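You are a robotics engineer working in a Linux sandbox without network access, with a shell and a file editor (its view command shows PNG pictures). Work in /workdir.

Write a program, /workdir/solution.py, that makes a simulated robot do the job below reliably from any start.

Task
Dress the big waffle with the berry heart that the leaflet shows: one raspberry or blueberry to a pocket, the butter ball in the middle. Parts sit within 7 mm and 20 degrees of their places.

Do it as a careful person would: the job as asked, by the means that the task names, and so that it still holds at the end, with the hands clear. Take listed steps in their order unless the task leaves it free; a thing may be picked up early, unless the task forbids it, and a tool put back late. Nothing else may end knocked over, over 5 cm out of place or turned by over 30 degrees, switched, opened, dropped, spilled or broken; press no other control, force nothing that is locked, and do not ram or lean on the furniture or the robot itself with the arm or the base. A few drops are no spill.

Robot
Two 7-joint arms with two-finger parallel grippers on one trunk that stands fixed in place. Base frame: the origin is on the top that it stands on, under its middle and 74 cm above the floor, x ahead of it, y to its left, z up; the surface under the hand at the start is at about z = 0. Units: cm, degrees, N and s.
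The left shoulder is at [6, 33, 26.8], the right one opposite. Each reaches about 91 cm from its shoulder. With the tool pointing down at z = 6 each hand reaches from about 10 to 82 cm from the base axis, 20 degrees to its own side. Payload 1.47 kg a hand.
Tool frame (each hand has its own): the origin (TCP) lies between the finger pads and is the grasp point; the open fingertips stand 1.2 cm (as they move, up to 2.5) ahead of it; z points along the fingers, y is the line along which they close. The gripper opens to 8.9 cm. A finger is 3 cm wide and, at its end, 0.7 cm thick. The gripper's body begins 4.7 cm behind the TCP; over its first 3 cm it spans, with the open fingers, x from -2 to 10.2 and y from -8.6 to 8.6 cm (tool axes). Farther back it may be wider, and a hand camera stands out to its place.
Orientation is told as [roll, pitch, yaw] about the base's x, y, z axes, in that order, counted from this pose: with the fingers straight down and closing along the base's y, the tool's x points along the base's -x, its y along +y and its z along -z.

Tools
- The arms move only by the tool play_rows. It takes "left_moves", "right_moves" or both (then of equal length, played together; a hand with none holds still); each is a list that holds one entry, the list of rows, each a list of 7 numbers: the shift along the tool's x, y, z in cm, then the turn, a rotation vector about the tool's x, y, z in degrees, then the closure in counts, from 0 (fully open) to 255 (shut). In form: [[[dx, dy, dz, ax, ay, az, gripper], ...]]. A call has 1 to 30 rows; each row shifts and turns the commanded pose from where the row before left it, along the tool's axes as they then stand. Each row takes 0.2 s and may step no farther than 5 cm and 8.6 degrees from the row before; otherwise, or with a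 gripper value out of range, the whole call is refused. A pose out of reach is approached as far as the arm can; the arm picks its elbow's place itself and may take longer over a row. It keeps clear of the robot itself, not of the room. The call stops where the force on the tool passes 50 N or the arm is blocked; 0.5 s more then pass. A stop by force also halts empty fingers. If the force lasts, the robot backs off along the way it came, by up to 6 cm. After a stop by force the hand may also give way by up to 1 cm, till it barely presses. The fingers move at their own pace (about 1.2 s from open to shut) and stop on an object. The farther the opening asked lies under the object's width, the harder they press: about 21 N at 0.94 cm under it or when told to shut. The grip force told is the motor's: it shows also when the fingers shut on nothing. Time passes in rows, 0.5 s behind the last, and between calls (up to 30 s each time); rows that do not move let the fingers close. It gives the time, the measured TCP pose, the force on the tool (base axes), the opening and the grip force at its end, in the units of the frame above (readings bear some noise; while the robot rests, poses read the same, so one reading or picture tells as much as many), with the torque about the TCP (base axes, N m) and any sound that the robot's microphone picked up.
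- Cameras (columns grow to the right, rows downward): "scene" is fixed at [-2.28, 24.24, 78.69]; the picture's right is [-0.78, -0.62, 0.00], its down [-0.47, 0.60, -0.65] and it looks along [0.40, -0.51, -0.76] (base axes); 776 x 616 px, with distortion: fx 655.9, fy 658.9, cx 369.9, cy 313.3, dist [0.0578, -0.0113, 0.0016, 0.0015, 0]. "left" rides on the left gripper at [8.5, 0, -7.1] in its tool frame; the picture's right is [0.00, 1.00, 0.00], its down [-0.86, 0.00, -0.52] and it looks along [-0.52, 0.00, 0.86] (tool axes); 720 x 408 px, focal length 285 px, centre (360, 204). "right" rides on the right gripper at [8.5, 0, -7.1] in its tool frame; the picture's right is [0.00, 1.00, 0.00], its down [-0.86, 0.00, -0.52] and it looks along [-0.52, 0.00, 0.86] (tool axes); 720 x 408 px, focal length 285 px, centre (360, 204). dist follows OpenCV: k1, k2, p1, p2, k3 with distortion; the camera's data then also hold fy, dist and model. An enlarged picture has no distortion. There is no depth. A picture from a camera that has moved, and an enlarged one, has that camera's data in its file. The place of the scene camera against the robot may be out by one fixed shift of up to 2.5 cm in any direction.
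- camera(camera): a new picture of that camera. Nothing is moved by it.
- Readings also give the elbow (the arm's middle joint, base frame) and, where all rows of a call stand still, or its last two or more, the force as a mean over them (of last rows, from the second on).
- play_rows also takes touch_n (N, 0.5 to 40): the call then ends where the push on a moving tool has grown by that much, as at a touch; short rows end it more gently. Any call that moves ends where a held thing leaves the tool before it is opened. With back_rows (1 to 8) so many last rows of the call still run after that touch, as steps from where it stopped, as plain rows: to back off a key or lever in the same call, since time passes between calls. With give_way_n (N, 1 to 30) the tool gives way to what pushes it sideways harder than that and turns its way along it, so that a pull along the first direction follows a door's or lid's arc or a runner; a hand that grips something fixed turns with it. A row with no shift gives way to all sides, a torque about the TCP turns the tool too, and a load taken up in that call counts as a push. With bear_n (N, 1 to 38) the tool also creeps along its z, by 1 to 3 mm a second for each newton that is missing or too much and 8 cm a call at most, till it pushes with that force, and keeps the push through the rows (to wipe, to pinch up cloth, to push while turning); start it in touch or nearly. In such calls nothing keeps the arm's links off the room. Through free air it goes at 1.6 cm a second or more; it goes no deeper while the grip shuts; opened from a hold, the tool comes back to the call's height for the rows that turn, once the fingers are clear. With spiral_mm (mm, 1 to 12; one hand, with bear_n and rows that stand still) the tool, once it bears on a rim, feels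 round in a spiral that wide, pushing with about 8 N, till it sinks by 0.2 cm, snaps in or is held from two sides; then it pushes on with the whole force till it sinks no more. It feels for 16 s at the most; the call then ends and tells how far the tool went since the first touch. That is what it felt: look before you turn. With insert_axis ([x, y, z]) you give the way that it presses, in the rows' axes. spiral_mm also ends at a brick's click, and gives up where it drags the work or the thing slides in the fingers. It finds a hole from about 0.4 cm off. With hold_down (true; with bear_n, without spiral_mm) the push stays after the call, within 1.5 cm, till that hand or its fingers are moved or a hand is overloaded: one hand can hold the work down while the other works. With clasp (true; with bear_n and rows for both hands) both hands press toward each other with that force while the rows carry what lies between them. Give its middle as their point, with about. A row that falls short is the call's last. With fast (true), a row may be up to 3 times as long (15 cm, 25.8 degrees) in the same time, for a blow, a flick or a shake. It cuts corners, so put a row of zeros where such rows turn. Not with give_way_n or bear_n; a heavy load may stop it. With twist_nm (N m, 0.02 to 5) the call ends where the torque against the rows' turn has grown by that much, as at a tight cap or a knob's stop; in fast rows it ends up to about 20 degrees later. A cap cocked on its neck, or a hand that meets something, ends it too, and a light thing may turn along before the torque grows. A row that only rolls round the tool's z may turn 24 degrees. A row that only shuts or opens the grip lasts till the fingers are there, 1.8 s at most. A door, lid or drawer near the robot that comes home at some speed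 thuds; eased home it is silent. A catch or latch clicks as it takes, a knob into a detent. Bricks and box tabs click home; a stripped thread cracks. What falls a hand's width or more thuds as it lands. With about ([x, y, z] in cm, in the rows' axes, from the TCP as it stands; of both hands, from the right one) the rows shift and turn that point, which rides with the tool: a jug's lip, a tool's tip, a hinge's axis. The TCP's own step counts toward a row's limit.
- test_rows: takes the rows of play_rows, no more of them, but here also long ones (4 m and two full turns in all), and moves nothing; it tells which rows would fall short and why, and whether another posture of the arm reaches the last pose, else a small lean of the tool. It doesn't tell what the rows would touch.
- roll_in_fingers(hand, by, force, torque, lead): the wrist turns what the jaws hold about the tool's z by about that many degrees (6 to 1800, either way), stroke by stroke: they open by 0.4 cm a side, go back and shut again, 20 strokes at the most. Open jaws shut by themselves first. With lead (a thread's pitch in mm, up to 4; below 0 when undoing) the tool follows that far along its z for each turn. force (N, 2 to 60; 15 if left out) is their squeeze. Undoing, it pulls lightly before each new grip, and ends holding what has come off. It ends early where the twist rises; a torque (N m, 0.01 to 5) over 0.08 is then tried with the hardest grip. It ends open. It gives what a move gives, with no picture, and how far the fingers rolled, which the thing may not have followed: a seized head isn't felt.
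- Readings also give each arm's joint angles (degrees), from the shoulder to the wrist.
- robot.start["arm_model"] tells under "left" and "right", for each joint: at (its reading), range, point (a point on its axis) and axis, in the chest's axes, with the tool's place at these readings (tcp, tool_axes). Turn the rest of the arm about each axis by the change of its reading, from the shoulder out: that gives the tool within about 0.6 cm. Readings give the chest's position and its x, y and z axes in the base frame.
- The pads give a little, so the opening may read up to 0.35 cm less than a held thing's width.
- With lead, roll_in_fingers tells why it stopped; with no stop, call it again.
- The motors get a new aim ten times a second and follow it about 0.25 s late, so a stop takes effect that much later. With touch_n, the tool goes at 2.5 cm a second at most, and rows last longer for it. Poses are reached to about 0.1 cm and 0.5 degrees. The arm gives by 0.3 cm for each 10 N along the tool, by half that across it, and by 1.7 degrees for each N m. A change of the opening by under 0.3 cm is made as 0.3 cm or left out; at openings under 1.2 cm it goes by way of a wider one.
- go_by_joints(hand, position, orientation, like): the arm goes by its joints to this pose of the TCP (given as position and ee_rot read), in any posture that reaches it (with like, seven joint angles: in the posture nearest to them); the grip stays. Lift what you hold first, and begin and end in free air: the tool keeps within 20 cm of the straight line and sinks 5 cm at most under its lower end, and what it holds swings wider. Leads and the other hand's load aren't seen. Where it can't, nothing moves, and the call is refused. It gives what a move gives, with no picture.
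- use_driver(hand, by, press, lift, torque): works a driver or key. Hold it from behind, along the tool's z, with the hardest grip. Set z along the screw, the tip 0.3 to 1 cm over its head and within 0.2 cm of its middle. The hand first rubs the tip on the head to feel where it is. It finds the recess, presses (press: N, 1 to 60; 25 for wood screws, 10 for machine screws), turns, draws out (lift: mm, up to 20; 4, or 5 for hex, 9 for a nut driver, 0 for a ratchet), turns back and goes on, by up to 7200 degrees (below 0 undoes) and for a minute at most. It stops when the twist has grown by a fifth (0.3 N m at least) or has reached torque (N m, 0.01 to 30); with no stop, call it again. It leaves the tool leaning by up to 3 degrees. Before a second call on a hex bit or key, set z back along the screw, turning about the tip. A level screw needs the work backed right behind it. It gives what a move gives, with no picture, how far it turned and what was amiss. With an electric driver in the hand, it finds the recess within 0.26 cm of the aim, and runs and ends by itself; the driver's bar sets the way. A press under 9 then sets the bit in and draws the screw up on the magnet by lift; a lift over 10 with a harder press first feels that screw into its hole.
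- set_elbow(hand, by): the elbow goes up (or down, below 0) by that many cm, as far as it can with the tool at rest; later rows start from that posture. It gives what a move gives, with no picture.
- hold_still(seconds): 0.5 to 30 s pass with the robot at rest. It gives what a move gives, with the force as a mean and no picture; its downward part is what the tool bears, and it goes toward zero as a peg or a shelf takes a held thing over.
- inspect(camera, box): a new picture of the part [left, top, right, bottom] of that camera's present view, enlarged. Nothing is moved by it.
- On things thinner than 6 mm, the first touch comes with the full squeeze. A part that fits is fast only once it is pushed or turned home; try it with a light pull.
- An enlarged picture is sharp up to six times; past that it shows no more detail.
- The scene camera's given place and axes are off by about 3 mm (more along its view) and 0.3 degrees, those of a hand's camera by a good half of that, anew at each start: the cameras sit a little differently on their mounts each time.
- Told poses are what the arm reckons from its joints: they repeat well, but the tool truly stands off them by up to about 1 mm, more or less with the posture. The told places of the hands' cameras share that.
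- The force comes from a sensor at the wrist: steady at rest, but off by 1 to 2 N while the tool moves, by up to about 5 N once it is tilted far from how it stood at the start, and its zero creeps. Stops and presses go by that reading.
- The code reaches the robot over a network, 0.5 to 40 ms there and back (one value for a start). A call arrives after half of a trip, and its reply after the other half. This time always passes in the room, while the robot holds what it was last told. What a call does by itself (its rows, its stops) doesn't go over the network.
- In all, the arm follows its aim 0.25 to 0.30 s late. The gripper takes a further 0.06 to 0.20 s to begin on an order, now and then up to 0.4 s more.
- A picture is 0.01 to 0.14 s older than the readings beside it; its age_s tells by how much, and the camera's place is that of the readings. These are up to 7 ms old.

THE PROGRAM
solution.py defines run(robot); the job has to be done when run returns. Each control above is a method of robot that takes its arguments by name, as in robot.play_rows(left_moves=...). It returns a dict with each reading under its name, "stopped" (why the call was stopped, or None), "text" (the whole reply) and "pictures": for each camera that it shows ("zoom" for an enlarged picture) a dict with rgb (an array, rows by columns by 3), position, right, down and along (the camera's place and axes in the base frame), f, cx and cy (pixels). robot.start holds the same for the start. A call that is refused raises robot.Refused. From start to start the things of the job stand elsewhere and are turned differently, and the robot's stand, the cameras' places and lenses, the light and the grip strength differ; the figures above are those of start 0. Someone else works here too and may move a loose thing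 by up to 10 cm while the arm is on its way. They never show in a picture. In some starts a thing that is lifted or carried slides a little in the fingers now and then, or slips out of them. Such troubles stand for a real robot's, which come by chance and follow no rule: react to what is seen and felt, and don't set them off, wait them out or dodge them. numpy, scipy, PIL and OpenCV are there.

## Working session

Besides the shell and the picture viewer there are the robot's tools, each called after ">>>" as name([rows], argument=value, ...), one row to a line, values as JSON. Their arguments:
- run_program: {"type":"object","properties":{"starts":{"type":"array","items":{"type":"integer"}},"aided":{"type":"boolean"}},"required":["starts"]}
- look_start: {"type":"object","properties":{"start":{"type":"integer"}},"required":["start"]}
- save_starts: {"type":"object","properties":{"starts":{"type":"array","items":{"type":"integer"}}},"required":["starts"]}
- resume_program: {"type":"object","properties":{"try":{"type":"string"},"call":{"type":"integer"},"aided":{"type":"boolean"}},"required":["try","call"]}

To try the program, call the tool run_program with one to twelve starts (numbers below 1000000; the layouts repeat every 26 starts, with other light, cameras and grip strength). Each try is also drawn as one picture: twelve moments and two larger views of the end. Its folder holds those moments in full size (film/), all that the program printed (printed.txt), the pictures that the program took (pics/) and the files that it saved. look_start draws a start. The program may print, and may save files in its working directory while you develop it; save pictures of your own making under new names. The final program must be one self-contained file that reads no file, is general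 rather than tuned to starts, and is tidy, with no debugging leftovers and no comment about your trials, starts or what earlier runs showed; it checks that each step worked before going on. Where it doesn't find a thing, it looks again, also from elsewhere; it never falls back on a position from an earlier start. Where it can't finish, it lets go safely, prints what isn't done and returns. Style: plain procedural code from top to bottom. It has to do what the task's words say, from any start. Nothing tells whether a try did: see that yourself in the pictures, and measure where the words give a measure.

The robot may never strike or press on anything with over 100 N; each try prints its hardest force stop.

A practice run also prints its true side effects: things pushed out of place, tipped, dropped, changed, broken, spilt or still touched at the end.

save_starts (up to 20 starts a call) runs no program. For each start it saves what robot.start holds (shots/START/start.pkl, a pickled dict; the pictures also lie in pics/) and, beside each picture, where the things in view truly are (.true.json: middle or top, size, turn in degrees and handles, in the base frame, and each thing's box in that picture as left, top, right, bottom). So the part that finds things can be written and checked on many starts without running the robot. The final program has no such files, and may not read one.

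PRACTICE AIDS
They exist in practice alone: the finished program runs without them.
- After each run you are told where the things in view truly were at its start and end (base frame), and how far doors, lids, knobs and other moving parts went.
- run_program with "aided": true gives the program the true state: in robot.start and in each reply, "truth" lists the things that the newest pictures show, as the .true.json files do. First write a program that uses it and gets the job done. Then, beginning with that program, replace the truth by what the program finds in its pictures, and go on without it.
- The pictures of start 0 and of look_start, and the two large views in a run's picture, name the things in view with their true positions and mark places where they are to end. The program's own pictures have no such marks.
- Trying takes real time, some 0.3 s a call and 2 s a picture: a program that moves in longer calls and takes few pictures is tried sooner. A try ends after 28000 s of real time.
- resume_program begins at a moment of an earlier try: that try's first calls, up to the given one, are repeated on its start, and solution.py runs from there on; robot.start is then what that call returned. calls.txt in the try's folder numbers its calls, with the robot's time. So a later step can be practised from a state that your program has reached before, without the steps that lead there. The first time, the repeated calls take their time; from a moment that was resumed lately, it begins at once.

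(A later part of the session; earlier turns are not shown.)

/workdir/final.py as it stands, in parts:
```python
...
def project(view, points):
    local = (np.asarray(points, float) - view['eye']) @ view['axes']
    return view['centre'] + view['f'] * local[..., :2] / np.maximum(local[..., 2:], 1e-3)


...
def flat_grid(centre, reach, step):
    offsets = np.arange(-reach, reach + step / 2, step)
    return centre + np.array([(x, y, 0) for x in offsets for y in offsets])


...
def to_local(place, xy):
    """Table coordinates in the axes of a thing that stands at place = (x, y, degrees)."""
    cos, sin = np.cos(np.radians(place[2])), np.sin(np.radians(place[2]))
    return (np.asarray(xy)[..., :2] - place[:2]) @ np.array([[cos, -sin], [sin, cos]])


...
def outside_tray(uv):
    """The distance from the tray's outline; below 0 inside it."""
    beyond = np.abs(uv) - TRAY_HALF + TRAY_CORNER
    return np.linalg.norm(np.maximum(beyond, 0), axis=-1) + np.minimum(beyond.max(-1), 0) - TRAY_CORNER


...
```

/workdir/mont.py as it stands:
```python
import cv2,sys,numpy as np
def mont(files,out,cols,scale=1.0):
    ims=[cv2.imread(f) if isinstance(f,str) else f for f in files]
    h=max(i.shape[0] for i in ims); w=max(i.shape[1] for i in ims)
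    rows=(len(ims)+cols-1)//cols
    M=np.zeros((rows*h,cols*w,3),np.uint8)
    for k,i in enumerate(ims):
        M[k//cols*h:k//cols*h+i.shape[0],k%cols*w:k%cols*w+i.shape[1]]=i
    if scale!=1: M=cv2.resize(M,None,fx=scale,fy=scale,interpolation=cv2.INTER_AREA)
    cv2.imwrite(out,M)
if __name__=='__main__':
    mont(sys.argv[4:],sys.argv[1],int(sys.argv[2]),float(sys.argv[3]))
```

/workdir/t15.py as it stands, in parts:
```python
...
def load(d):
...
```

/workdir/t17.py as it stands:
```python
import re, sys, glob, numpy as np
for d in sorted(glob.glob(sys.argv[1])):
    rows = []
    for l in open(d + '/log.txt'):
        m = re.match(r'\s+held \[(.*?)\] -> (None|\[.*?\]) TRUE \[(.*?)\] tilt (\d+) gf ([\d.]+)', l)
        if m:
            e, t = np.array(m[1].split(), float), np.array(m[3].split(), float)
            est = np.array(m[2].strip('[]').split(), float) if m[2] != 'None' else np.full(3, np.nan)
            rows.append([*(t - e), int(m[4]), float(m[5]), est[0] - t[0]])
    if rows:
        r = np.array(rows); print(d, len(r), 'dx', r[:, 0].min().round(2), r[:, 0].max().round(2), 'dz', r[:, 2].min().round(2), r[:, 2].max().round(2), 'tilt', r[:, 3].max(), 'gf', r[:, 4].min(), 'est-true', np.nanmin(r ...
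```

>>> run_program(starts=[156,158,159,160,161,162,163,165,166,168,169,171], aided=true)

```text
start 156: the program ran to its end; ended at 518 s after 430 calls; force stops 0; side effects: none; picture: runs/044_start156/film.png
truly, at the start (base frame, cm): raspberry middle [30.7, -9.3, 1.4], turned -169.0 degrees; raspberry middle [36.4, -7.5, 1.4], turned 130.0 degrees; raspberry middle [43.9, -12.8, 1.4], turned -148.0 degrees; blueberry middle [47.8, -25.8, 0.8], turned 51.0 degrees; raspberry middle [19.2, -30.5, 1.0], turned 38.0 degrees; blueberry middle [11.4, -0.7, 0.8], turned 92.0 degrees; raspberry middle [37.4, -25.5, 1.0], turned 162.0 degrees; raspberry middle [50.5, -31.7, 1.0], turned 103.0 degrees; blueberry middle [30.1, -15.8, 1.2], turned 19.0 degrees; butter ball middle [50.1, -8.4, 1.3], turned 136.0 degrees; blueberry middle [41.4, -25.2, 0.8], turned 12.0 degrees; raspberry middle [26.2, -17.5, 1.4], turned 85.0 degrees; raspberry middle [16.9, -9.0, 1.0], turned 85.0 degrees; blueberry middle [40.3, -12.3, 1.2], turned -44.0 degrees; raspberry middle [30.2, -24.3, 1.0], turned 12.0 degrees; raspberry middle [50.5, -12.8, 1.4], turned -162.0 degrees
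truly, at the end (base frame, cm): raspberry middle [35.9, -35.5, 3.4], turned -139.0 degrees; raspberry middle [35.9, -46.3, 3.4], turned 45.0 degrees; raspberry middle [33.2, -38.3, 3.4], turned 157.0 degrees; blueberry middle [33.2, -41.0, 3.2], turned 86.0 degrees; raspberry middle [38.5, -35.6, 3.4], turned -38.0 degrees; blueberry middle [35.9, -43.7, 3.2], turned -32.0 degrees; raspberry middle [38.5, -46.4, 3.4], turned 103.0 degrees; raspberry middle [33.2, -43.7, 3.4], turned 131.0 degrees; blueberry middle [35.9, -38.2, 3.2], turned 130.0 degrees; butter ball middle [35.9, -40.9, 3.3], turned 137.0 degrees; blueberry middle [38.6, -38.2, 3.2], turned 43.0 degrees; raspberry middle [38.6, -40.9, 3.4], turned 0.0 degrees; raspberry middle [41.3, -43.7, 3.4], turned 108.0 degrees; blueberry middle [38.6, -43.6, 3.2], turned -14.0 degrees; raspberry middle [41.2, -38.2, 3.4], turned -144.0 degrees; raspberry middle [30.5, -40.9, 3.4], turned -156.0 degrees
{'STOPPED': 0, 'SHORT': 0, 'False': 0, 'WORLD': 3, 'SET ': 1, 'CRASH': 0}
[]
END t=518 real 816 []

start 158: the program ran to its end; ended at 487 s after 403 calls; force stops 0; side effects: none; picture: runs/044_start158/film.png
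truly, at the start (base frame, cm): raspberry middle [35.0, -14.0, 1.0], turned -152.0 degrees; raspberry middle [40.2, -6.0, 1.4], turned -115.0 degrees; raspberry middle [34.1, -4.5, 1.4], turned -30.0 degrees; blueberry middle [40.2, 1.0, 1.2], turned -23.0 degrees; raspberry middle [26.9, -6.1, 1.4], turned -104.0 degrees; blueberry middle [50.5, 1.4, 1.2], turned -105.0 degrees; raspberry middle [14.7, -13.3, 1.0], turned 118.0 degrees; raspberry middle [51.1, -23.3, 1.0], turned -69.0 degrees; blueberry middle [8.0, -11.4, 0.8], turned -150.0 degrees; butter ball middle [52.1, -8.0, 1.3], turned -162.0 degrees; blueberry middle [44.4, -5.3, 1.2], turned -70.0 degrees; raspberry middle [18.0, -23.4, 1.0], turned 117.0 degrees; raspberry middle [46.8, -15.5, 1.0], turned -58.0 degrees; blueberry middle [30.1, -2.6, 1.2], turned -31.0 degrees; raspberry middle [10.2, -3.5, 1.0], turned 146.0 degrees; raspberry middle [19.5, -13.6, 1.0], turned 12.0 degrees
truly, at the end (base frame, cm): raspberry middle [36.0, -25.5, 3.4], turned -125.0 degrees; raspberry middle [33.2, -28.3, 3.4], turned -107.0 degrees; raspberry middle [35.8, -36.4, 3.4], turned 1.0 degrees; blueberry middle [38.4, -33.7, 3.2], turned -175.0 degrees; raspberry middle [38.5, -36.3, 3.4], turned 173.0 degrees; blueberry middle [33.2, -31.0, 3.2], turned -127.0 degrees; raspberry middle [41.2, -28.3, 3.4], turned 145.0 degrees; raspberry middle [30.5, -31.1, 3.4], turned -68.0 degrees; blueberry middle [35.9, -28.3, 3.2], turned 140.0 degrees; butter ball middle [35.9, -31.0, 3.3], turned -142.0 degrees; blueberry middle [38.7, -28.2, 3.2], turned -44.0 degrees; raspberry middle [38.4, -31.1, 3.4], turned 123.0 degrees; raspberry middle [33.1, -33.7, 3.4], turned -21.0 degrees; blueberry middle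 [35.9, -33.8, 3.2], turned -93.0 degrees; raspberry middle [38.5, -25.6, 3.4], turned 34.0 degrees; raspberry middle [41.1, -33.7, 3.4], turned -134.0 degrees
{'STOPPED': 1, 'SHORT': 0, 'False': 0, 'WORLD': 3, 'SET ': 0, 'CRASH': 0}
[]
END t=487 real 786 []

start 159: the program ran to its end; ended at 522 s after 425 calls; force stops 0; side effects: none; picture: runs/044_start159/film.png
truly, at the start (base frame, cm): raspberry middle [47.7, -11.0, 1.0], turned -99.0 degrees; raspberry middle [49.2, -5.3, 1.4], turned 15.0 degrees; raspberry middle [7.4, -8.0, 1.0], turned -138.0 degrees; blueberry middle [18.7, -0.9, 0.8], turned -79.0 degrees; raspberry middle [42.6, -16.8, 1.0], turned -165.0 degrees; blueberry middle [37.6, -6.5, 1.2], turned -12.0 degrees; raspberry middle [4.3, -15.7, 1.0], turned 150.0 degrees; raspberry middle [50.8, -1.4, 1.4], turned -69.0 degrees; blueberry middle [37.0, -16.1, 0.8], turned 164.0 degrees; butter ball middle [15.4, -13.1, 0.9], turned -24.0 degrees; blueberry middle [14.7, -22.4, 0.8], turned 62.0 degrees; raspberry middle [44.0, 1.6, 1.4], turned 137.0 degrees; raspberry middle [43.1, -13.2, 1.0], turned 177.0 degrees; blueberry middle [9.6, -0.8, 0.8], turned 41.0 degrees; raspberry middle [33.0, -5.9, 1.4], turned -48.0 degrees; raspberry middle [30.0, -13.0, 1.0], turned 98.0 degrees
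truly, at the end (base frame, cm): raspberry middle [35.8, -36.3, 3.4], turned 175.0 degrees; raspberry middle [33.2, -28.3, 3.4], turned -49.0 degrees; raspberry middle [41.2, -28.3, 3.4], turned 44.0 degrees; blueberry middle [38.6, -28.2, 3.2], turned -39.0 degrees; raspberry middle [38.6, -36.3, 3.4], turned -69.0 degrees; blueberry middle [33.3, -31.0, 3.2], turned -98.0 degrees; raspberry middle [38.7, -31.0, 3.4], turned 160.0 degrees; raspberry middle [30.5, -31.0, 3.4], turned -73.0 degrees; blueberry middle [38.6, -33.7, 3.2], turned 166.0 degrees; butter ball middle [35.9, -31.1, 3.3], turned -1.0 degrees; blueberry middle [35.9, -28.3, 3.2], turned 8.0 degrees; raspberry middle [33.2, -33.7, 3.4], turned 170.0 degrees; raspberry middle [35.9, -25.6, 3.4], turned -150.0 degrees; blueberry middle [35.8, -33.5, 3.2], turned -44.0 degrees; raspberry middle [38.6, -25.7, 3.4], turned -123.0 degrees; raspberry middle [41.3, -33.7, 3.4], turned 134.0 degrees
{'STOPPED': 0, 'SHORT': 0, 'False': 0, 'WORLD': 3, 'SET ': 1, 'CRASH': 0}
[]
END t=522 real 797 []

start 160: the program ran to its end; ended at 589 s after 468 calls; force stops 0; side effects: none; picture: runs/044_start160/film.png
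truly, at the start (base frame, cm): raspberry middle [44.0, -6.4, 1.4], turned -88.0 degrees; raspberry middle [33.4, -23.9, 1.0], turned -3.0 degrees; raspberry middle [20.7, -33.0, 1.0], turned 71.0 degrees; blueberry middle [40.0, -24.8, 0.8], turned 134.0 degrees; raspberry middle [14.4, -13.3, 1.0], turned 117.0 degrees; blueberry middle [48.2, -6.1, 1.2], turned 112.0 degrees; raspberry middle [39.4, -14.9, 1.4], turned 56.0 degrees; raspberry middle [39.0, -11.0, 1.4], turned -170.0 degrees; blueberry middle [9.5, -4.6, 0.8], turned -117.0 degrees; butter ball middle [46.5, -12.7, 1.3], turned 111.0 degrees; blueberry middle [46.8, -18.1, 1.2], turned -92.0 degrees; raspberry middle [50.6, -26.8, 1.0], turned 4.0 degrees; raspberry middle [24.5, -23.9, 1.0], turned -159.0 degrees; blueberry middle [19.5, -38.2, 0.8], turned 89.0 degrees; raspberry middle [51.3, -15.0, 1.4], turned 117.0 degrees; raspberry middle [45.9, -24.7, 1.0], turned -93.0 degrees
truly, at the end (base frame, cm): raspberry middle [33.0, -43.7, 3.4], turned 179.0 degrees; raspberry middle [41.2, -43.6, 3.4], turned -156.0 degrees; raspberry middle [38.7, -35.5, 3.4], turned 18.0 degrees; blueberry middle [38.6, -38.3, 3.2], turned 166.0 degrees; raspberry middle [41.1, -38.2, 3.4], turned -37.0 degrees; blueberry middle [33.1, -40.9, 3.2], turned 20.0 degrees; raspberry middle [38.5, -46.4, 3.4], turned 15.0 degrees; raspberry middle [35.9, -35.6, 3.4], turned 125.0 degrees; blueberry middle [35.9, -38.1, 3.2], turned -53.0 degrees; butter ball middle [36.0, -41.0, 3.3], turned 144.0 degrees; blueberry middle [38.7, -43.7, 3.2], turned -61.0 degrees; raspberry middle [33.2, -38.3, 3.4], turned -62.0 degrees; raspberry middle [38.7, -41.0, 3.4], turned -125.0 degrees; blueberry middle [35.9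, -43.8, 3.2], turned 69.0 degrees; raspberry middle [30.6, -41.1, 3.4], turned 109.0 degrees; raspberry middle [35.9, -46.5, 3.4], turned -60.0 degrees
{'STOPPED': 0, 'SHORT': 0, 'False': 0, 'WORLD': 3, 'SET ': 3, 'CRASH': 0}
[]
END t=589 real 921 []

start 161: the program ran to its end; ended at 582 s after 472 calls; force stops 0; side effects: none; picture: runs/044_start161/film.png
truly, at the start (base frame, cm): raspberry middle [36.8, -26.0, 1.0], turned -150.0 degrees; raspberry middle [18.1, -28.4, 1.0], turned 24.0 degrees; raspberry middle [21.3, -10.3, 1.0], turned 65.0 degrees; blueberry middle [27.1, -23.1, 0.8], turned 114.0 degrees; raspberry middle [41.2, -8.7, 1.4], turned 14.0 degrees; blueberry middle [51.9, -23.7, 0.8], turned -162.0 degrees; raspberry middle [45.5, -9.2, 1.4], turned -107.0 degrees; raspberry middle [17.9, -17.5, 1.0], turned -31.0 degrees; blueberry middle [47.5, -25.6, 0.8], turned 166.0 degrees; butter ball middle [39.6, -21.5, 0.9], turned 17.0 degrees; blueberry middle [12.4, -17.5, 0.8], turned -79.0 degrees; raspberry middle [33.5, -21.7, 1.0], turned -33.0 degrees; raspberry middle [50.7, -16.3, 1.4], turned -7.0 degrees; blueberry middle [46.2, -15.1, 1.2], turned 95.0 degrees; raspberry middle [8.0, -15.9, 1.0], turned -97.0 degrees; raspberry middle [29.3, -7.2, 1.4], turned -115.0 degrees
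truly, at the end (base frame, cm): raspberry middle [35.9, -35.5, 3.4], turned -145.0 degrees; raspberry middle [38.5, -35.5, 3.4], turned -38.0 degrees; raspberry middle [41.2, -43.8, 3.4], turned -109.0 degrees; blueberry middle [35.9, -43.7, 3.2], turned 56.0 degrees; raspberry middle [33.1, -38.2, 3.4], turned -51.0 degrees; blueberry middle [33.3, -40.9, 3.2], turned -159.0 degrees; raspberry middle [33.2, -43.7, 3.4], turned -77.0 degrees; raspberry middle [41.3, -38.3, 3.4], turned 173.0 degrees; blueberry middle [38.5, -38.3, 3.2], turned -159.0 degrees; butter ball middle [35.8, -41.1, 3.3], turned 51.0 degrees; blueberry middle [35.9, -38.3, 3.2], turned -146.0 degrees; raspberry middle [38.5, -46.4, 3.4], turned -40.0 degrees; raspberry middle [30.6, -41.0, 3.4], turned 18.0 degrees; blueberry middle [38.6, -43.7, 3.2], turned 132.0 degrees; raspberry middle [38.6, -41.0, 3.4], turned -73.0 degrees; raspberry middle [35.8, -46.4, 3.4], turned 139.0 degrees
{'STOPPED': 0, 'SHORT': 0, 'False': 2, 'WORLD': 4, 'SET ': 1, 'CRASH': 0}
[]
END t=582 real 896 []

start 162: the program ran to its end; ended at 587 s after 487 calls; force stops 0; side effects: none; picture: runs/044_start162/film.png
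truly, at the start (base frame, cm): raspberry middle [29.8, -21.7, 1.0], turned 175.0 degrees; raspberry middle [28.0, -25.4, 1.0], turned 100.0 degrees; raspberry middle [51.4, -1.5, 1.0], turned -147.0 degrees; blueberry middle [9.9, -10.5, 0.8], turned -154.0 degrees; raspberry middle [32.4, -26.1, 1.0], turned -90.0 degrees; blueberry middle [15.9, -29.6, 0.8], turned -110.0 degrees; raspberry middle [46.9, -5.9, 1.4], turned -75.0 degrees; raspberry middle [13.9, -21.4, 1.0], turned -110.0 degrees; blueberry middle [7.6, -20.6, 0.8], turned -131.0 degrees; butter ball middle [23.2, -22.7, 0.9], turned 65.0 degrees; blueberry middle [40.0, -9.4, 1.2], turned 107.0 degrees; raspberry middle [45.5, -14.4, 1.4], turned -85.0 degrees; raspberry middle [29.8, -8.5, 1.4], turned 116.0 degrees; blueberry middle [43.3, -5.9, 1.2], turned 178.0 degrees; raspberry middle [23.8, -16.7, 1.4], turned -173.0 degrees; raspberry middle [46.2, -36.2, 1.0], turned -56.0 degrees
truly, at the end (base frame, cm): raspberry middle [36.2, -43.7, 3.4], turned -118.0 degrees; raspberry middle [33.6, -40.9, 3.4], turned 126.0 degrees; raspberry middle [25.5, -41.0, 3.4], turned -122.0 degrees; blueberry middle [30.9, -38.2, 3.2], turned 126.0 degrees; raspberry middle [33.5, -35.7, 3.4], turned -180.0 degrees; blueberry middle [33.5, -38.3, 3.2], turned 59.0 degrees; raspberry middle [28.2, -43.7, 3.4], turned -48.0 degrees; raspberry middle [33.6, -46.4, 3.4], turned 141.0 degrees; blueberry middle [30.8, -43.7, 3.2], turned 162.0 degrees; butter ball middle [30.9, -41.0, 3.3], turned 74.0 degrees; blueberry middle [33.6, -43.7, 3.2], turned 134.0 degrees; raspberry middle [28.2, -38.3, 3.4], turned -77.0 degrees; raspberry middle [30.8, -35.6, 3.4], turned 143.0 degrees; blueberry middle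 [28.1, -41.0, 3.2], turned 80.0 degrees; raspberry middle [36.2, -38.3, 3.4], turned 103.0 degrees; raspberry middle [30.9, -46.3, 3.4], turned -36.0 degrees
{'STOPPED': 0, 'SHORT': 0, 'False': 0, 'WORLD': 3, 'SET ': 4, 'CRASH': 0}
[]
END t=587 real 915 []

start 163: the program ran to its end; ended at 616 s after 507 calls; force stops 0; side effects: none; picture: runs/044_start163/film.png
truly, at the start (base frame, cm): raspberry middle [50.6, 2.7, 1.4], turned -97.0 degrees; raspberry middle [11.1, 5.2, 1.0], turned -126.0 degrees; raspberry middle [13.9, -22.8, 1.0], turned -35.0 degrees; blueberry middle [20.6, -21.8, 0.8], turned -83.0 degrees; raspberry middle [19.2, -26.6, 1.0], turned -96.0 degrees; blueberry middle [23.5, -5.0, 1.2], turned -39.0 degrees; raspberry middle [43.8, -13.6, 1.0], turned -158.0 degrees; raspberry middle [4.1, -20.8, 1.0], turned -134.0 degrees; blueberry middle [50.2, -7.0, 1.2], turned 73.0 degrees; butter ball middle [6.4, -10.8, 0.9], turned 106.0 degrees; blueberry middle [22.7, -16.5, 0.8], turned -148.0 degrees; raspberry middle [15.3, 3.6, 1.0], turned 18.0 degrees; raspberry middle [10.2, -8.1, 1.0], turned 179.0 degrees; blueberry middle [28.9, 3.1, 1.2], turned 101.0 degrees; raspberry middle [37.4, -14.1, 1.0], turned 90.0 degrees; raspberry middle [46.2, 2.2, 1.4], turned 9.0 degrees
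truly, at the end (base frame, cm): raspberry middle [30.5, -31.0, 3.4], turned -65.0 degrees; raspberry middle [35.9, -36.3, 3.4], turned -107.0 degrees; raspberry middle [41.3, -33.7, 3.4], turned -19.0 degrees; blueberry middle [35.9, -28.3, 3.2], turned 27.0 degrees; raspberry middle [38.5, -31.0, 3.4], turned -73.0 degrees; blueberry middle [38.6, -28.3, 3.2], turned 7.0 degrees; raspberry middle [33.2, -28.3, 3.4], turned -124.0 degrees; raspberry middle [38.5, -25.6, 3.4], turned -134.0 degrees; blueberry middle [33.2, -31.0, 3.2], turned 144.0 degrees; butter ball middle [35.9, -31.0, 3.3], turned 121.0 degrees; blueberry middle [35.8, -33.7, 3.2], turned -25.0 degrees; raspberry middle [35.9, -25.5, 3.4], turned 47.0 degrees; raspberry middle [41.2, -28.2, 3.4], turned -4.0 degrees; blueberry middle [38.6, -33.7, 3.2], turned -168.0 degrees; raspberry middle [38.5, -36.3, 3.4], turned -153.0 degrees; raspberry middle [33.1, -33.7, 3.4], turned 12.0 degrees
{'STOPPED': 0, 'SHORT': 0, 'False': 0, 'WORLD': 3, 'SET ': 5, 'CRASH': 0}
[]
END t=616 real 942 []

start 165: the program ran to its end; ended at 636 s after 513 calls; force stops 0; side effects: none; picture: runs/044_start165/film.png
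truly, at the start (base frame, cm): raspberry middle [21.7, -18.4, 1.0], turned -155.0 degrees; raspberry middle [36.3, -21.0, 1.0], turned 131.0 degrees; raspberry middle [1.5, -21.8, 1.0], turned 100.0 degrees; blueberry middle [10.9, -10.9, 0.8], turned -6.0 degrees; raspberry middle [31.6, -20.6, 1.0], turned -159.0 degrees; blueberry middle [44.8, -2.2, 1.2], turned -86.0 degrees; raspberry middle [24.2, -10.3, 1.4], turned -127.0 degrees; raspberry middle [46.9, -6.1, 1.4], turned -18.0 degrees; blueberry middle [37.0, -4.8, 1.2], turned -26.0 degrees; butter ball middle [46.1, -18.6, 0.9], turned 149.0 degrees; blueberry middle [41.3, -17.3, 0.8], turned 103.0 degrees; raspberry middle [31.7, -7.1, 1.4], turned 122.0 degrees; raspberry middle [41.6, -10.2, 1.4], turned -34.0 degrees; raspberry middle [33.4, -12.7, 1.4], turned -176.0 degrees; plunger middle [46.5, -54.8, 8.9], turned 0.0 degrees; big waffle middle [30.8, -36.0, 1.9], turned -90.0 degrees
truly, at the end (base frame, cm): raspberry middle [33.6, -36.0, 3.4], turned -122.0 degrees; raspberry middle [33.6, -41.4, 3.4], turned 63.0 degrees; raspberry middle [33.6, -30.6, 3.4], turned 38.0 degrees; blueberry middle [30.9, -33.3, 3.2], turned -88.0 degrees; raspberry middle [36.3, -33.3, 3.4], turned -125.0 degrees; blueberry middle [28.2, -35.9, 3.2], turned -152.0 degrees; raspberry middle [36.3, -38.7, 3.4], turned -105.0 degrees; raspberry middle [25.5, -36.0, 3.4], turned -21.0 degrees; blueberry middle [33.6, -38.7, 3.2], turned 4.0 degrees; butter ball middle [30.9, -36.0, 3.3], turned 177.0 degrees; blueberry middle [33.6, -33.3, 3.2], turned -179.0 degrees; raspberry middle [28.1, -33.2, 3.4], turned 60.0 degrees; raspberry middle [28.1, -38.8, 3.4], turned -5.0 degrees; blueberry middle [30.8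, -38.6, 3.2], turned 79.0 degrees; raspberry middle [30.9, -30.6, 3.4], turned 141.0 degrees; raspberry middle [30.8, -41.4, 3.4], turned -93.0 degrees
{'STOPPED': 1, 'SHORT': 1, 'False': 1, 'WORLD': 5, 'SET ': 3, 'CRASH': 0}
[]
END t=636 real 995 []

start 166: the program ran to its end; ended at 606 s after 566 calls; force stops 0; side effects: none; picture: runs/044_start166/film.png
truly, at the start (base frame, cm): raspberry middle [50.2, -31.2, 1.0], turned 173.0 degrees; raspberry middle [48.4, -14.2, 1.4], turned 30.0 degrees; raspberry middle [42.1, -26.3, 1.0], turned 29.0 degrees; blueberry middle [35.0, -25.0, 0.8], turned 3.0 degrees; raspberry middle [24.7, -23.1, 1.0], turned 148.0 degrees; blueberry middle [40.2, -12.5, 1.2], turned 11.0 degrees; raspberry middle [28.8, -6.1, 1.4], turned -176.0 degrees; raspberry middle [35.5, -6.2, 1.4], turned -148.0 degrees; blueberry middle [50.1, -26.8, 0.8], turned -107.0 degrees; butter ball middle [41.4, -5.9, 1.3], turned 0.0 degrees; blueberry middle [29.5, -26.2, 0.8], turned -144.0 degrees; raspberry middle [23.8, -8.4, 1.4], turned -54.0 degrees; raspberry middle [10.5, -23.8, 1.0], turned -165.0 degrees; blueberry middle [21.4, -12.5, 0.8], turned -148.0 degrees; raspberry middle [35.3, -11.8, 1.4], turned 62.0 degrees; raspberry middle [19.9, -30.9, 1.0], turned 42.0 degrees
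truly, at the end (base frame, cm): raspberry middle [33.1, -43.7, 3.4], turned 112.0 degrees; raspberry middle [30.5, -41.0, 3.4], turned 68.0 degrees; raspberry middle [35.9, -46.4, 3.4], turned 65.0 degrees; blueberry middle [38.4, -38.3, 3.2], turned 37.0 degrees; raspberry middle [38.6, -41.0, 3.4], turned -179.0 degrees; blueberry middle [38.6, -43.7, 3.2], turned 37.0 degrees; raspberry middle [38.5, -46.3, 3.4], turned -180.0 degrees; raspberry middle [33.1, -38.2, 3.4], turned 125.0 degrees; blueberry middle [33.1, -41.1, 3.2], turned -83.0 degrees; butter ball middle [35.8, -41.0, 3.3], turned 42.0 degrees; blueberry middle [36.0, -38.4, 3.2], turned 158.0 degrees; raspberry middle [38.5, -35.6, 3.4], turned 43.0 degrees; raspberry middle [41.2, -38.3, 3.4], turned 55.0 degrees; blueberry middle [35.9, -43.5, 3.2], turned 148.0 degrees; raspberry middle [35.9, -35.6, 3.4], turned 85.0 degrees; raspberry middle [41.1, -43.6, 3.4], turned -107.0 degrees
{'STOPPED': 2, 'SHORT': 2, 'False': 0, 'WORLD': 3, 'SET ': 4, 'CRASH': 0}
[]
END t=606 real 994 []

start 168: the program ran to its end; ended at 542 s after 426 calls; force stops 0; side effects: none; picture: runs/044_start168/film.png
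truly, at the start (base frame, cm): raspberry middle [9.8, -23.4, 1.0], turned -28.0 degrees; raspberry middle [48.0, -10.8, 1.4], turned -128.0 degrees; raspberry middle [22.6, -20.5, 1.0], turned 141.0 degrees; blueberry middle [45.4, -17.7, 1.2], turned -60.0 degrees; raspberry middle [10.1, -18.3, 1.0], turned -64.0 degrees; blueberry middle [50.6, -18.4, 1.2], turned 36.0 degrees; raspberry middle [40.7, -12.1, 1.4], turned -93.0 degrees; raspberry middle [11.3, -5.4, 1.0], turned -50.0 degrees; blueberry middle [44.2, -6.5, 1.2], turned 179.0 degrees; butter ball middle [49.6, -24.1, 0.9], turned -109.0 degrees; blueberry middle [36.7, -15.7, 1.2], turned 120.0 degrees; raspberry middle [31.7, -22.1, 1.0], turned 146.0 degrees; raspberry middle [14.8, -19.2, 1.0], turned 99.0 degrees; blueberry middle [21.3, -35.3, 0.8], turned -171.0 degrees; raspberry middle [42.4, -26.8, 1.0], turned 5.0 degrees; raspberry middle [30.7, -26.5, 1.0], turned 71.0 degrees
truly, at the end (base frame, cm): raspberry middle [35.8, -46.4, 3.4], turned 13.0 degrees; raspberry middle [30.5, -41.0, 3.4], turned -98.0 degrees; raspberry middle [41.1, -43.7, 3.4], turned -91.0 degrees; blueberry middle [38.5, -38.2, 3.2], turned -155.0 degrees; raspberry middle [38.6, -41.0, 3.4], turned -94.0 degrees; blueberry middle [33.1, -40.9, 3.2], turned -114.0 degrees; raspberry middle [33.2, -43.7, 3.4], turned -64.0 degrees; raspberry middle [35.9, -35.5, 3.4], turned 18.0 degrees; blueberry middle [38.6, -43.7, 3.2], turned -98.0 degrees; butter ball middle [35.9, -41.0, 3.3], turned -71.0 degrees; blueberry middle [35.8, -43.8, 3.2], turned 55.0 degrees; raspberry middle [38.6, -46.4, 3.4], turned 138.0 degrees; raspberry middle [41.3, -38.3, 3.4], turned 133.0 degrees; blueberry middle [35.9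, -38.2, 3.2], turned -120.0 degrees; raspberry middle [33.2, -38.3, 3.4], turned 37.0 degrees; raspberry middle [38.7, -35.5, 3.4], turned -167.0 degrees
{'STOPPED': 1, 'SHORT': 0, 'False': 0, 'WORLD': 3, 'SET ': 1, 'CRASH': 0}
[]
END t=542 real 836 []

start 169: the program ran to its end; ended at 603 s after 500 calls; force stops 0; side effects: none; picture: runs/044_start169/film.png
truly, at the start (base frame, cm): raspberry middle [43.9, -18.7, 1.0], turned 67.0 degrees; raspberry middle [11.9, -22.3, 1.0], turned 141.0 degrees; raspberry middle [32.5, -21.6, 1.0], turned -85.0 degrees; blueberry middle [18.8, -8.6, 1.2], turned -67.0 degrees; raspberry middle [39.3, -8.9, 1.4], turned -119.0 degrees; blueberry middle [37.7, -3.9, 1.2], turned -2.0 degrees; raspberry middle [6.9, -20.3, 1.0], turned 99.0 degrees; raspberry middle [38.7, -21.8, 1.0], turned 5.0 degrees; blueberry middle [25.3, -1.2, 1.2], turned 108.0 degrees; butter ball middle [46.0, -2.8, 1.3], turned -160.0 degrees; blueberry middle [46.0, -7.8, 1.2], turned 10.0 degrees; raspberry middle [23.2, -9.0, 1.4], turned -168.0 degrees; raspberry middle [12.4, 6.2, 1.0], turned 15.0 degrees; blueberry middle [36.2, -18.4, 0.8], turned -169.0 degrees; raspberry middle [41.7, -4.6, 1.4], turned 89.0 degrees; raspberry middle [13.2, 0.8, 1.0], turned -55.0 degrees
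truly, at the end (base frame, cm): raspberry middle [28.3, -33.3, 3.4], turned 91.0 degrees; raspberry middle [33.7, -36.0, 3.4], turned 159.0 degrees; raspberry middle [36.2, -33.4, 3.4], turned -168.0 degrees; blueberry middle [30.8, -33.2, 3.2], turned 18.0 degrees; raspberry middle [28.2, -38.7, 3.4], turned -95.0 degrees; blueberry middle [33.6, -38.8, 3.2], turned 35.0 degrees; raspberry middle [36.3, -38.6, 3.4], turned 79.0 degrees; raspberry middle [33.6, -41.4, 3.4], turned 124.0 degrees; blueberry middle [33.3, -33.3, 3.2], turned -161.0 degrees; butter ball middle [30.9, -36.0, 3.3], turned -168.0 degrees; blueberry middle [28.2, -36.0, 3.2], turned 5.0 degrees; raspberry middle [33.7, -30.6, 3.4], turned 137.0 degrees; raspberry middle [30.9, -41.3, 3.4], turned 36.0 degrees; blueberry middle [30.9, -38.8, 3.2], turned 101.0 degrees; raspberry middle [25.6, -36.1, 3.4], turned 126.0 degrees; raspberry middle [30.9, -30.6, 3.4], turned -120.0 degrees
{'STOPPED': 1, 'SHORT': 1, 'False': 2, 'WORLD': 5, 'SET ': 2, 'CRASH': 0}
[]
END t=603 real 943 []

start 171: the program ran to its end; ended at 534 s after 450 calls; force stops 0; side effects: none; picture: runs/044_start171/film.png
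truly, at the start (base frame, cm): raspberry middle [30.8, -13.4, 1.4], turned 141.0 degrees; raspberry middle [34.0, -20.6, 1.0], turned 162.0 degrees; raspberry middle [20.1, -30.9, 1.0], turned -99.0 degrees; blueberry middle [47.5, -7.3, 1.2], turned -125.0 degrees; raspberry middle [52.1, -16.6, 1.4], turned -19.0 degrees; blueberry middle [27.0, -12.4, 1.2], turned -35.0 degrees; raspberry middle [17.3, -35.6, 1.0], turned -12.0 degrees; raspberry middle [34.4, -7.5, 1.4], turned -165.0 degrees; blueberry middle [49.7, -22.7, 0.8], turned 4.0 degrees; butter ball middle [12.7, -15.0, 0.9], turned -147.0 degrees; blueberry middle [50.8, -12.0, 1.2], turned -8.0 degrees; raspberry middle [40.9, -25.4, 1.0], turned -137.0 degrees; raspberry middle [36.3, -25.5, 1.0], turned -142.0 degrees; blueberry middle [46.6, -26.7, 0.8], turned 91.0 degrees; raspberry middle [19.3, -1.2, 1.0], turned 134.0 degrees; raspberry middle [37.5, -11.5, 1.4], turned 64.0 degrees
truly, at the end (base frame, cm): raspberry middle [38.5, -35.7, 3.4], turned 91.0 degrees; raspberry middle [41.3, -38.3, 3.4], turned -104.0 degrees; raspberry middle [38.5, -46.5, 3.4], turned 129.0 degrees; blueberry middle [38.5, -43.7, 3.2], turned -36.0 degrees; raspberry middle [30.5, -41.0, 3.4], turned 5.0 degrees; blueberry middle [35.8, -38.2, 3.2], turned 92.0 degrees; raspberry middle [38.5, -41.1, 3.4], turned -65.0 degrees; raspberry middle [33.2, -43.7, 3.4], turned 108.0 degrees; blueberry middle [38.6, -38.3, 3.2], turned 36.0 degrees; butter ball middle [35.7, -41.0, 3.3], turned -106.0 degrees; blueberry middle [33.2, -40.9, 3.2], turned 2.0 degrees; raspberry middle [35.9, -46.4, 3.4], turned -107.0 degrees; raspberry middle [41.3, -43.7, 3.4], turned -107.0 degrees; blueberry middle [35.8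, -43.8, 3.2], turned 37.0 degrees; raspberry middle [35.9, -35.6, 3.4], turned 56.0 degrees; raspberry middle [33.2, -38.4, 3.4], turned 0.0 degrees
{'STOPPED': 1, 'SHORT': 0, 'False': 0, 'WORLD': 3, 'SET ': 2, 'CRASH': 0}
[]
END t=534 real 850 []
```

```bash
cd /workdir; python3 t17.py 'runs/044*'; for s in 158 161 165 166 168 169 171; do echo "== $s"; grep -B1 -A1 -E "STOPPED|False" runs/044_start$s/log.txt | sed -E 's/the force on the tool changed by as much as was asked; the commanded pose now lies on the row.s line, as far along as the tool got/TOUCH/' | cut -c1-190; done; grep -h "WORLD" runs/044_start165/log.txt runs/044_start169/log.txt | cut -c1-60
```

```text
runs/044_start156 16 dx -0.13 0.07 dz -0.08 0.05 tilt 1.0 gf 1.3 est-true -0.19 0.17
runs/044_start158 16 dx -0.05 0.11 dz -0.06 0.06 tilt 1.0 gf 0.8 est-true -0.12 0.14
runs/044_start159 16 dx -0.09 0.04 dz -0.05 0.04 tilt 1.0 gf 1.1 est-true -0.28 0.32
runs/044_start160 16 dx -0.09 0.06 dz -0.06 0.04 tilt 1.0 gf 1.7 est-true -0.12 0.34
runs/044_start161 16 dx -0.11 0.07 dz -0.07 0.06 tilt 1.0 gf 1.8 est-true -0.77 0.49
runs/044_start162 16 dx -0.07 0.08 dz -0.07 0.03 tilt 1.0 gf 1.8 est-true -0.18 0.59
runs/044_start163 16 dx -0.13 0.03 dz -0.06 0.04 tilt 1.0 gf 2.0 est-true -0.1 0.66
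runs/044_start165 16 dx -0.06 0.06 dz -0.06 0.04 tilt 1.0 gf 1.6 est-true -0.14 0.41
runs/044_start166 16 dx -0.11 0.07 dz -0.06 0.04 tilt 1.0 gf 1.3 est-true -0.11 0.29
runs/044_start168 16 dx -0.09 0.06 dz -0.07 0.02 tilt 1.0 gf 1.7 est-true -0.13 0.78
runs/044_start169 16 dx -0.09 0.04 dz -0.04 0.06 tilt 1.0 gf 1.7 est-true -0.12 0.51
runs/044_start171 16 dx -0.09 0.16 dz -0.09 0.07 tilt 1.0 gf 1.2 est-true -0.27 0.17
== 158
   pinpoint butter ball [52.02 -7.99  1.3 ] -> [52.07 -8.01  1.3 ] TRUE [52.1, -8.0, 1.3] d=[0.03 0.01 0.  ] tilt=0
   STOPPED t=55.0 stopped in row 12 (right hand): TOUCH [52.02, -8.04, 3.62] [0.0, -0.2, 0.8] 2.96 0.1
   creep 0.09  [52.07 -8.01  1.08] yaw -16 lean 0 err [-0.07 -0.03  0.06] F [0.0, -0.2, 0.8]
== 161
   creep 0.07  [ 39.85 -22.3    0.68] yaw -71 lean 0 err [ 0.01  0.07 -0.02] F [0.0, 0.1, 0.2]
   grip False from 170 2.92 0.1
   pinpoint butter ball [ 39.59 -21.54   0.9 ] -> None TRUE [40.8, -26.6, 0.9] d=[ 1.21 -5.06  0.  ] tilt=0
t=72 PICK butter ball [ 39.59 -21.54   0.9 ] -> False None gf 0.0 open 2.92 tests 3
t=98 WORLD 9 pics 16 parts 0 seated; waffle [ 35.78 -41.06  -0.07] tray [ 37.8 -12.2   0.5] leaflet [ 55.  -28.2   0. ] mount [ 0.05 -0.13 -0.08  0.05  0.06 -0.09] clutter 1089
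== 165
t=285 PICK raspberry [  7.68 -19.91   1.  ] -> True [-0.04 -0.   -0.23] gf 3.0 open 1.72 tests 27
   STOPPED t=303.2 stopped in row 22 (right hand): TOUCH [21.55, -19.03, 4.74] [0.5, 1.3, 2.3] 1.68 2.0
   creep 4.41 SHORT clock: 303.2
--
right_position: [ [ 26.45 -20.42   0.87] yaw -28 lean -24 err [-4.01  0.93  1.6 ] F [0.5, 1.3, 2.3]
t=305 SET raspberry [  7.68 -19.91   1.  ] False tests 44
t=330 WORLD 9 pics 15 parts 6 seated; waffle [ 30.83 -36.01   0.13] tray [32.8 -7.2  0.5] leaflet [ 50.6 -25.    0. ] mount [ 0.   -0.02 -0.03  0.08  0.06  0.1 ] clutter 1360
== 166
   pinpoint blueberry [ 21.44 -12.51   0.75] -> [ 21.52 -12.46   0.75] TRUE [21.4, -12.5, 0.8] d=[-0.12 -0.04  0.05] tilt=0
   STOPPED t=128.0 stopped in row 9 (right hand): TOUCH [20.74, -12.52, 3.6] [0.1, 0.4, 0.9] 2.92 0.1
   creep 0.59 SHORT clock: 128.0
--
   pinpoint blueberry [ 21.52 -12.46   0.75] -> [ 21.52 -12.51   0.75] TRUE [21.4, -12.5, 0.8] d=[-0.12  0.01  0.05] tilt=0
   STOPPED t=136.6 stopped in row 9 (right hand): TOUCH [20.73, -12.42, 3.59] [0.4, 0.1, 0.8] 2.95 0.2
   creep 0.58 SHORT clock: 136.6
== 168
   pinpoint blueberry [ 50.59 -18.37   1.15] -> [ 50.59 -18.39   1.15] TRUE [50.6, -18.4, 1.2] d=[ 0.01 -0.01  0.05] tilt=0
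   STOPPED t=197.1 stopped in row 11 (right hand): TOUCH [50.68, -18.34, 3.61] [0.6, -0.3, 1.0] 2.95 0.3
   creep 0.23  [ 50.59 -18.39   0.93] yaw -27 lean 0 err [0.1  0.07 0.2 ] F [0.6, -0.3, 1.0]
== 169
   pinpoint blueberry [ 36.16 -18.36   0.75] -> [ 36.14 -18.36   0.75] TRUE [36.2, -18.4, 0.8] d=[ 0.06 -0.04  0.05] tilt=0
   STOPPED t=104.3 stopped in row 9 (right hand): TOUCH [36.12, -18.37, 3.53] [-0.1, -0.5, 0.4] 2.95 0.1
   creep 0.52 SHORT clock: 104.3
--
   pinpoint blueberry [ 36.14 -18.36   0.75] -> None TRUE [35.3, -21.3, 0.8] d=[-0.84 -2.94  0.05] tilt=0
t=108 PICK blueberry [ 36.14 -18.36   0.75] -> False None gf 0.0 open 2.95 tests 9
t=131 WORLD 9 pics 16 parts 2 seated; waffle [ 30.87 -35.98   0.22] tray [32.8 -7.   0.5] leaflet [ 50.  -23.2   0. ] mount [-0.18 -0.11 -0.06 -0.1   0.01 -0.03] clutter 1365
--
   pinpoint blueberry [ 33.39 -33.28   3.15] -> None TRUE [33.3, -33.3, 3.2] d=[-0.09 -0.02  0.05] tilt=0
t=191 PUT blueberry (1, 1) False waffle [ 30.73 -36.02   0.91]
t=219 WORLD 9 pics 16 parts 4 seated; waffle [ 30.92 -36.03   0.16] tray [32.8 -7.   0.5] leaflet [ 50. -23.   0.] mount [-0.18 -0.11 -0.06 -0.1   0.01 -0.03] clutter 1344
== 171
   held [ 0.01 -0.   -0.16] -> [ 0.09 -0.   -0.16] TRUE [-0.08 -0.02 -0.16] tilt 0 gf 2.3 open 1.72
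   STOPPED t=402.6 stopped in row 11 (right hand): TOUCH [35.9, -35.56, 6.12] [0.1, 0.1, -0.5] 1.72 2.7
   creep 0.26  [ 35.89 -35.61   3.38] yaw -90 lean 0 err [0.01 0.04 0.26] F [0.1, 0.1, -0.5]
t=37 WORLD 9 pics 15 parts 0 seated; waffle [ 30.83 -36.    
t=37 WORLD 9 pics 15 parts 0 seated; waffle [ 30.83 -36.    
t=74 WORLD 16 pics 16 parts 0 seated; waffle [ 30.82 -36.01 
t=330 WORLD 9 pics 15 parts 6 seated; waffle [ 30.83 -36.01 
t=636 WORLD 9 pics 16 parts 16 seated; waffle [ 30.79 -36.03
t=38 WORLD 9 pics 16 parts 0 seated; waffle [ 30.88 -36.01  
t=38 WORLD 9 pics 16 parts 0 seated; waffle [ 30.88 -36.01  
t=131 WORLD 9 pics 16 parts 2 seated; waffle [ 30.87 -35.98 
t=219 WORLD 9 pics 16 parts 4 seated; waffle [ 30.92 -36.03 
t=603 WORLD 9 pics 16 parts 16 seated; waffle [ 30.88 -35.98
```

```bash
cd /workdir && cat > t18.py <<'E'
import pickle, numpy as np, cv2
from mont import mont
from final import *
ims = []
for s, at, tray in ((168, (50.6, -18.4), (37.8, -12, 0)), (166, (21.4, -12.5), (37.8, -12, 0)), (158, (52.1, -8.0), (37.8, -2, 0))):
    Z = pickle.load(open(f'runs/044_start{s}/zooms.pkl', 'rb'))
    z = [z for z in Z if z['tag'] == 'pin' and np.linalg.norm(z['at'][:2] - at) < 0.5][0]
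    im = cv2.imdecode(z['jpg'], 1)[..., ::-1].astype(float); im = np.clip(im / np.percentile(im, 95) * 230, 0, 255).astype(np.uint8).copy()
    v = {'eye': z['eye'], 'axes': z['axes'], 'f': z['f'], 'centre': np.array([z['cx'], z['cy']]) - 0.5}
    g = flat_grid(np.array([*at, 1.1]), 4, 0.02)
    d = outside_tray(to_local(np.array(tray, float), g))
    for level, col in ((0, (0, 0, 255)), (-0.3, (0, 255, 0)), (-0.6, (255, 0, 0))):
        for p in project(v, g[np.abs(d - level) < 0.01])[::12]: cv2.circle(im, tuple(int(a) for a in p), 1, col, -1)
    ims.append(im)
mont(ims, 'v/rim.png', 3, 0.8)
E
python3 t18.py; grep WORLD runs/044_start168/log.txt runs/044_start166/log.txt runs/044_start158/log.txt | cut -c1-140 | awk 'NR%3==1'
```

```text
runs/044_start168/log.txt:t=38 WORLD 9 pics 16 parts 0 seated; waffle [ 35.86 -40.97  -0.16] tray [ 37.8 -12.    0.5] leaflet [ 55. -28.   0
runs/044_start166/log.txt:t=36 WORLD 9 pics 16 parts 0 seated; waffle [ 35.83 -41.07  -0.09] tray [ 37.8 -12.    0.5] leaflet [ 55.2 -28.2  
runs/044_start158/log.txt:t=39 WORLD 9 pics 16 parts 0 seated; waffle [ 35.82 -31.    -0.15] tray [37.8 -2.   0.5] leaflet [ 55.  -17.8   0.
```

View /workdir/v/rim.png

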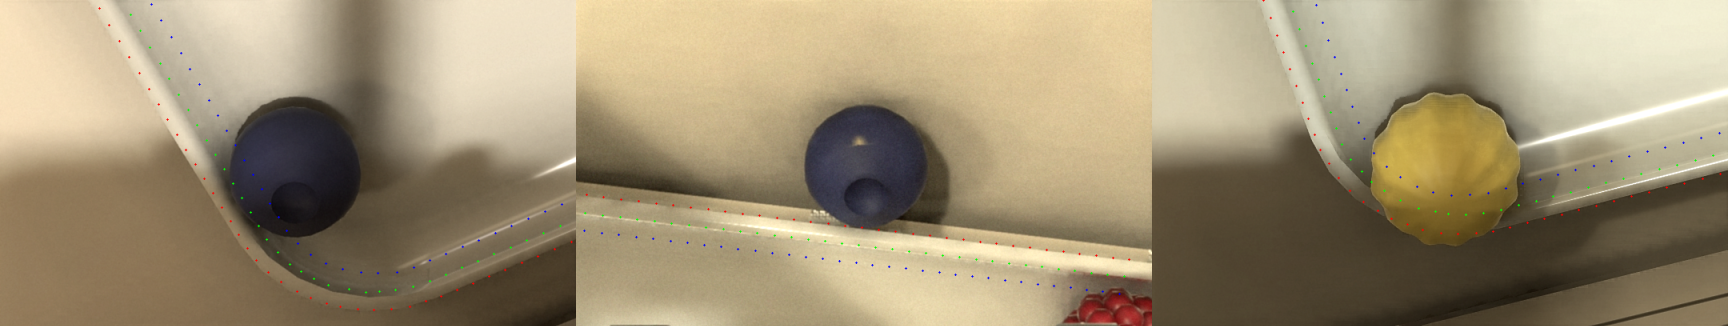

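```bash
cd /workdir && awk '$2>284 && $2<306' runs/044_start165/calls.txt | grep -v test_rows | tr '\n' ';'; cat > solution.py <<'E'
def run(robot):
    print(robot.start['text'][:1500])
E
```

```text
217 285.2 s play_rows;235 287.0 s play_rows;236 287.7 s play_rows;237 291.7 s play_rows;238 298.3 s play_rows;239 303.2 s play_rows;240 304.8 s play_rows;
```

>>> resume_program(try="runs/044_start165", call=238)

```text
start 165: the program ran to its end; ended at 298 s after 0 calls; force stops 0; side effects: heart raspberry is still touched; picture: runs/045_start165/film.png
truly, at the start (base frame, cm): raspberry middle [21.7, -18.4, 1.0], turned -155.0 degrees; raspberry middle [36.3, -21.0, 1.0], turned 131.0 degrees; raspberry middle [1.5, -21.8, 1.0], turned 100.0 degrees; blueberry middle [10.9, -10.9, 0.8], turned -6.0 degrees; raspberry middle [31.6, -20.6, 1.0], turned -159.0 degrees; blueberry middle [44.8, -2.2, 1.2], turned -86.0 degrees; raspberry middle [24.2, -10.3, 1.4], turned -127.0 degrees; raspberry middle [46.9, -6.1, 1.4], turned -18.0 degrees; blueberry middle [37.0, -4.8, 1.2], turned -26.0 degrees; butter ball middle [46.1, -18.6, 0.9], turned 149.0 degrees; blueberry middle [41.3, -17.3, 0.8], turned 103.0 degrees; raspberry middle [31.7, -7.1, 1.4], turned 122.0 degrees; raspberry middle [41.6, -10.2, 1.4], turned -34.0 degrees; raspberry middle [33.4, -12.7, 1.4], turned -176.0 degrees; plunger middle [46.5, -54.8, 8.9], turned 0.0 degrees; big waffle middle [30.8, -36.0, 1.9], turned -90.0 degrees
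truly, at the end (base frame, cm): raspberry middle [21.7, -18.4, 1.0], turned -155.0 degrees; raspberry middle [36.3, -21.0, 1.0], turned 131.0 degrees; raspberry middle [13.1, -4.7, 1.0], turned 144.0 degrees; raspberry middle [31.6, -20.6, 1.0], turned -159.0 degrees; blueberry middle [28.2, -35.9, 3.2], turned -152.0 degrees; raspberry middle [24.2, -10.3, 1.4], turned -127.0 degrees; raspberry middle [46.9, -6.1, 1.4], turned -18.0 degrees; blueberry middle [33.6, -38.7, 3.2], turned 4.0 degrees; butter ball middle [30.9, -36.0, 3.3], turned 177.0 degrees; blueberry middle [33.6, -33.3, 3.2], turned -179.0 degrees; raspberry middle [31.7, -7.1, 1.4], turned 122.0 degrees; raspberry middle [41.6, -10.2, 1.4], turned -34.0 degrees; blueberry middle [30.8, -38.6, 3.2], turned 79.0 degrees; raspberry middle [19.0, -19.3, 4.0], turned -102.0 degrees; raspberry middle [33.4, -12.7, 1.4], turned -176.0 degrees; fruit dish middle [32.8, -7.1, 0.6], turned -90.0 degrees
clock: 298.3
left_position: [46.0, 41.98, 37.39]
left_ee_rot: [0.1, 0.2, 49.9]
left_force: [-0.4, -0.1, -0.3]
left_wrist_torque: [0.01, -0.06, 0.01]
left_opening: 8.88
left_grip_force: 0.1
left_joint angles: [1.2, -12.7, -11.9, 106.0, -2.6, 86.7, -140.4]
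left_elbow: [4.61, 34.1, 56.5]
right_position: [18.24, -18.98, 6.04]
right_ee_rot: [-0.2, -23.8, -26.1]
right_force: [0.3, 1.3, 1.6]
right_wrist_torque: [-0.15, 0.11, -0.08]
right_opening: 1.72
right_grip_force: 3.2
right_joint angles: [-37.2, -3.5, 127.3, 158.8, 146.4, -34.8, 146.4]
right_elbow: [4.6, -26.72, 55.9]
right joints allow a turn about the tool's z of: [60.0, -320.0]
chest position: [0.0, 0.01, 26.79]
chest axes: [[1.0, 0.0, 0.0], [0.0, 1.0, 0.0], [0.0, 0.0, 1.0]]
```

```bash
cd /workdir && cat > solution.py <<'E'
def run(robot):
    print([l for l in robot.start['text'].split('\n') if not l.startswith(('left', 'chest'))])
E
```

```text
(no output)
```

>>> resume_program(try="runs/044_start165", call=237)

```text
start 165: the program ran to its end; ended at 292 s after 0 calls; force stops 0; side effects: heart raspberry is still touched; picture: runs/046_start165/film.png
truly, at the start (base frame, cm): raspberry middle [21.7, -18.4, 1.0], turned -155.0 degrees; raspberry middle [36.3, -21.0, 1.0], turned 131.0 degrees; raspberry middle [1.5, -21.8, 1.0], turned 100.0 degrees; blueberry middle [10.9, -10.9, 0.8], turned -6.0 degrees; raspberry middle [31.6, -20.6, 1.0], turned -159.0 degrees; blueberry middle [44.8, -2.2, 1.2], turned -86.0 degrees; raspberry middle [24.2, -10.3, 1.4], turned -127.0 degrees; raspberry middle [46.9, -6.1, 1.4], turned -18.0 degrees; blueberry middle [37.0, -4.8, 1.2], turned -26.0 degrees; butter ball middle [46.1, -18.6, 0.9], turned 149.0 degrees; blueberry middle [41.3, -17.3, 0.8], turned 103.0 degrees; raspberry middle [31.7, -7.1, 1.4], turned 122.0 degrees; raspberry middle [41.6, -10.2, 1.4], turned -34.0 degrees; raspberry middle [33.4, -12.7, 1.4], turned -176.0 degrees; plunger middle [46.5, -54.8, 8.9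], turned 0.0 degrees; big waffle middle [30.8, -36.0, 1.9], turned -90.0 degrees
truly, at the end (base frame, cm): raspberry middle [21.7, -18.4, 1.0], turned -155.0 degrees; raspberry middle [36.3, -21.0, 1.0], turned 131.0 degrees; raspberry middle [13.1, -4.7, 1.0], turned 144.0 degrees; blueberry middle [30.9, -33.3, 3.2], turned -88.0 degrees; raspberry middle [31.6, -20.6, 1.0], turned -159.0 degrees; blueberry middle [28.2, -35.9, 3.2], turned -152.0 degrees; raspberry middle [24.2, -10.3, 1.4], turned -127.0 degrees; raspberry middle [46.9, -6.1, 1.4], turned -18.0 degrees; blueberry middle [33.6, -38.7, 3.2], turned 4.0 degrees; butter ball middle [30.9, -36.0, 3.3], turned 177.0 degrees; blueberry middle [33.6, -33.3, 3.2], turned -179.0 degrees; raspberry middle [31.7, -7.1, 1.4], turned 122.0 degrees; raspberry middle [41.6, -10.2, 1.4], turned -34.0 degrees; blueberry middle [30.8, -38.6, 3.2], turned 79.0 degrees; raspberry middle [14.5, -20.2, 6.1], turned -101.0 degrees; raspberry middle [33.4, -12.7, 1.4], turned -176.0 degrees
['clock: 291.7', 'right_position: [13.7, -19.87, 8.11]', 'right_ee_rot: [-0.2, -23.8, -25.1]', 'right_force: [0.4, 1.2, 1.3]', 'right_wrist_torque: [-0.15, 0.11, -0.08]', 'right_opening: 1.72', 'right_grip_force: 3.1', 'right_joint angles: [-31.5, 5.8, 136.2, 161.4, 147.7, -43.9, 158.2]', 'right_elbow: [7.2, -29.52, 56.3]', "right joints allow a turn about the tool's z of: [20.0, -10.0]"]
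```

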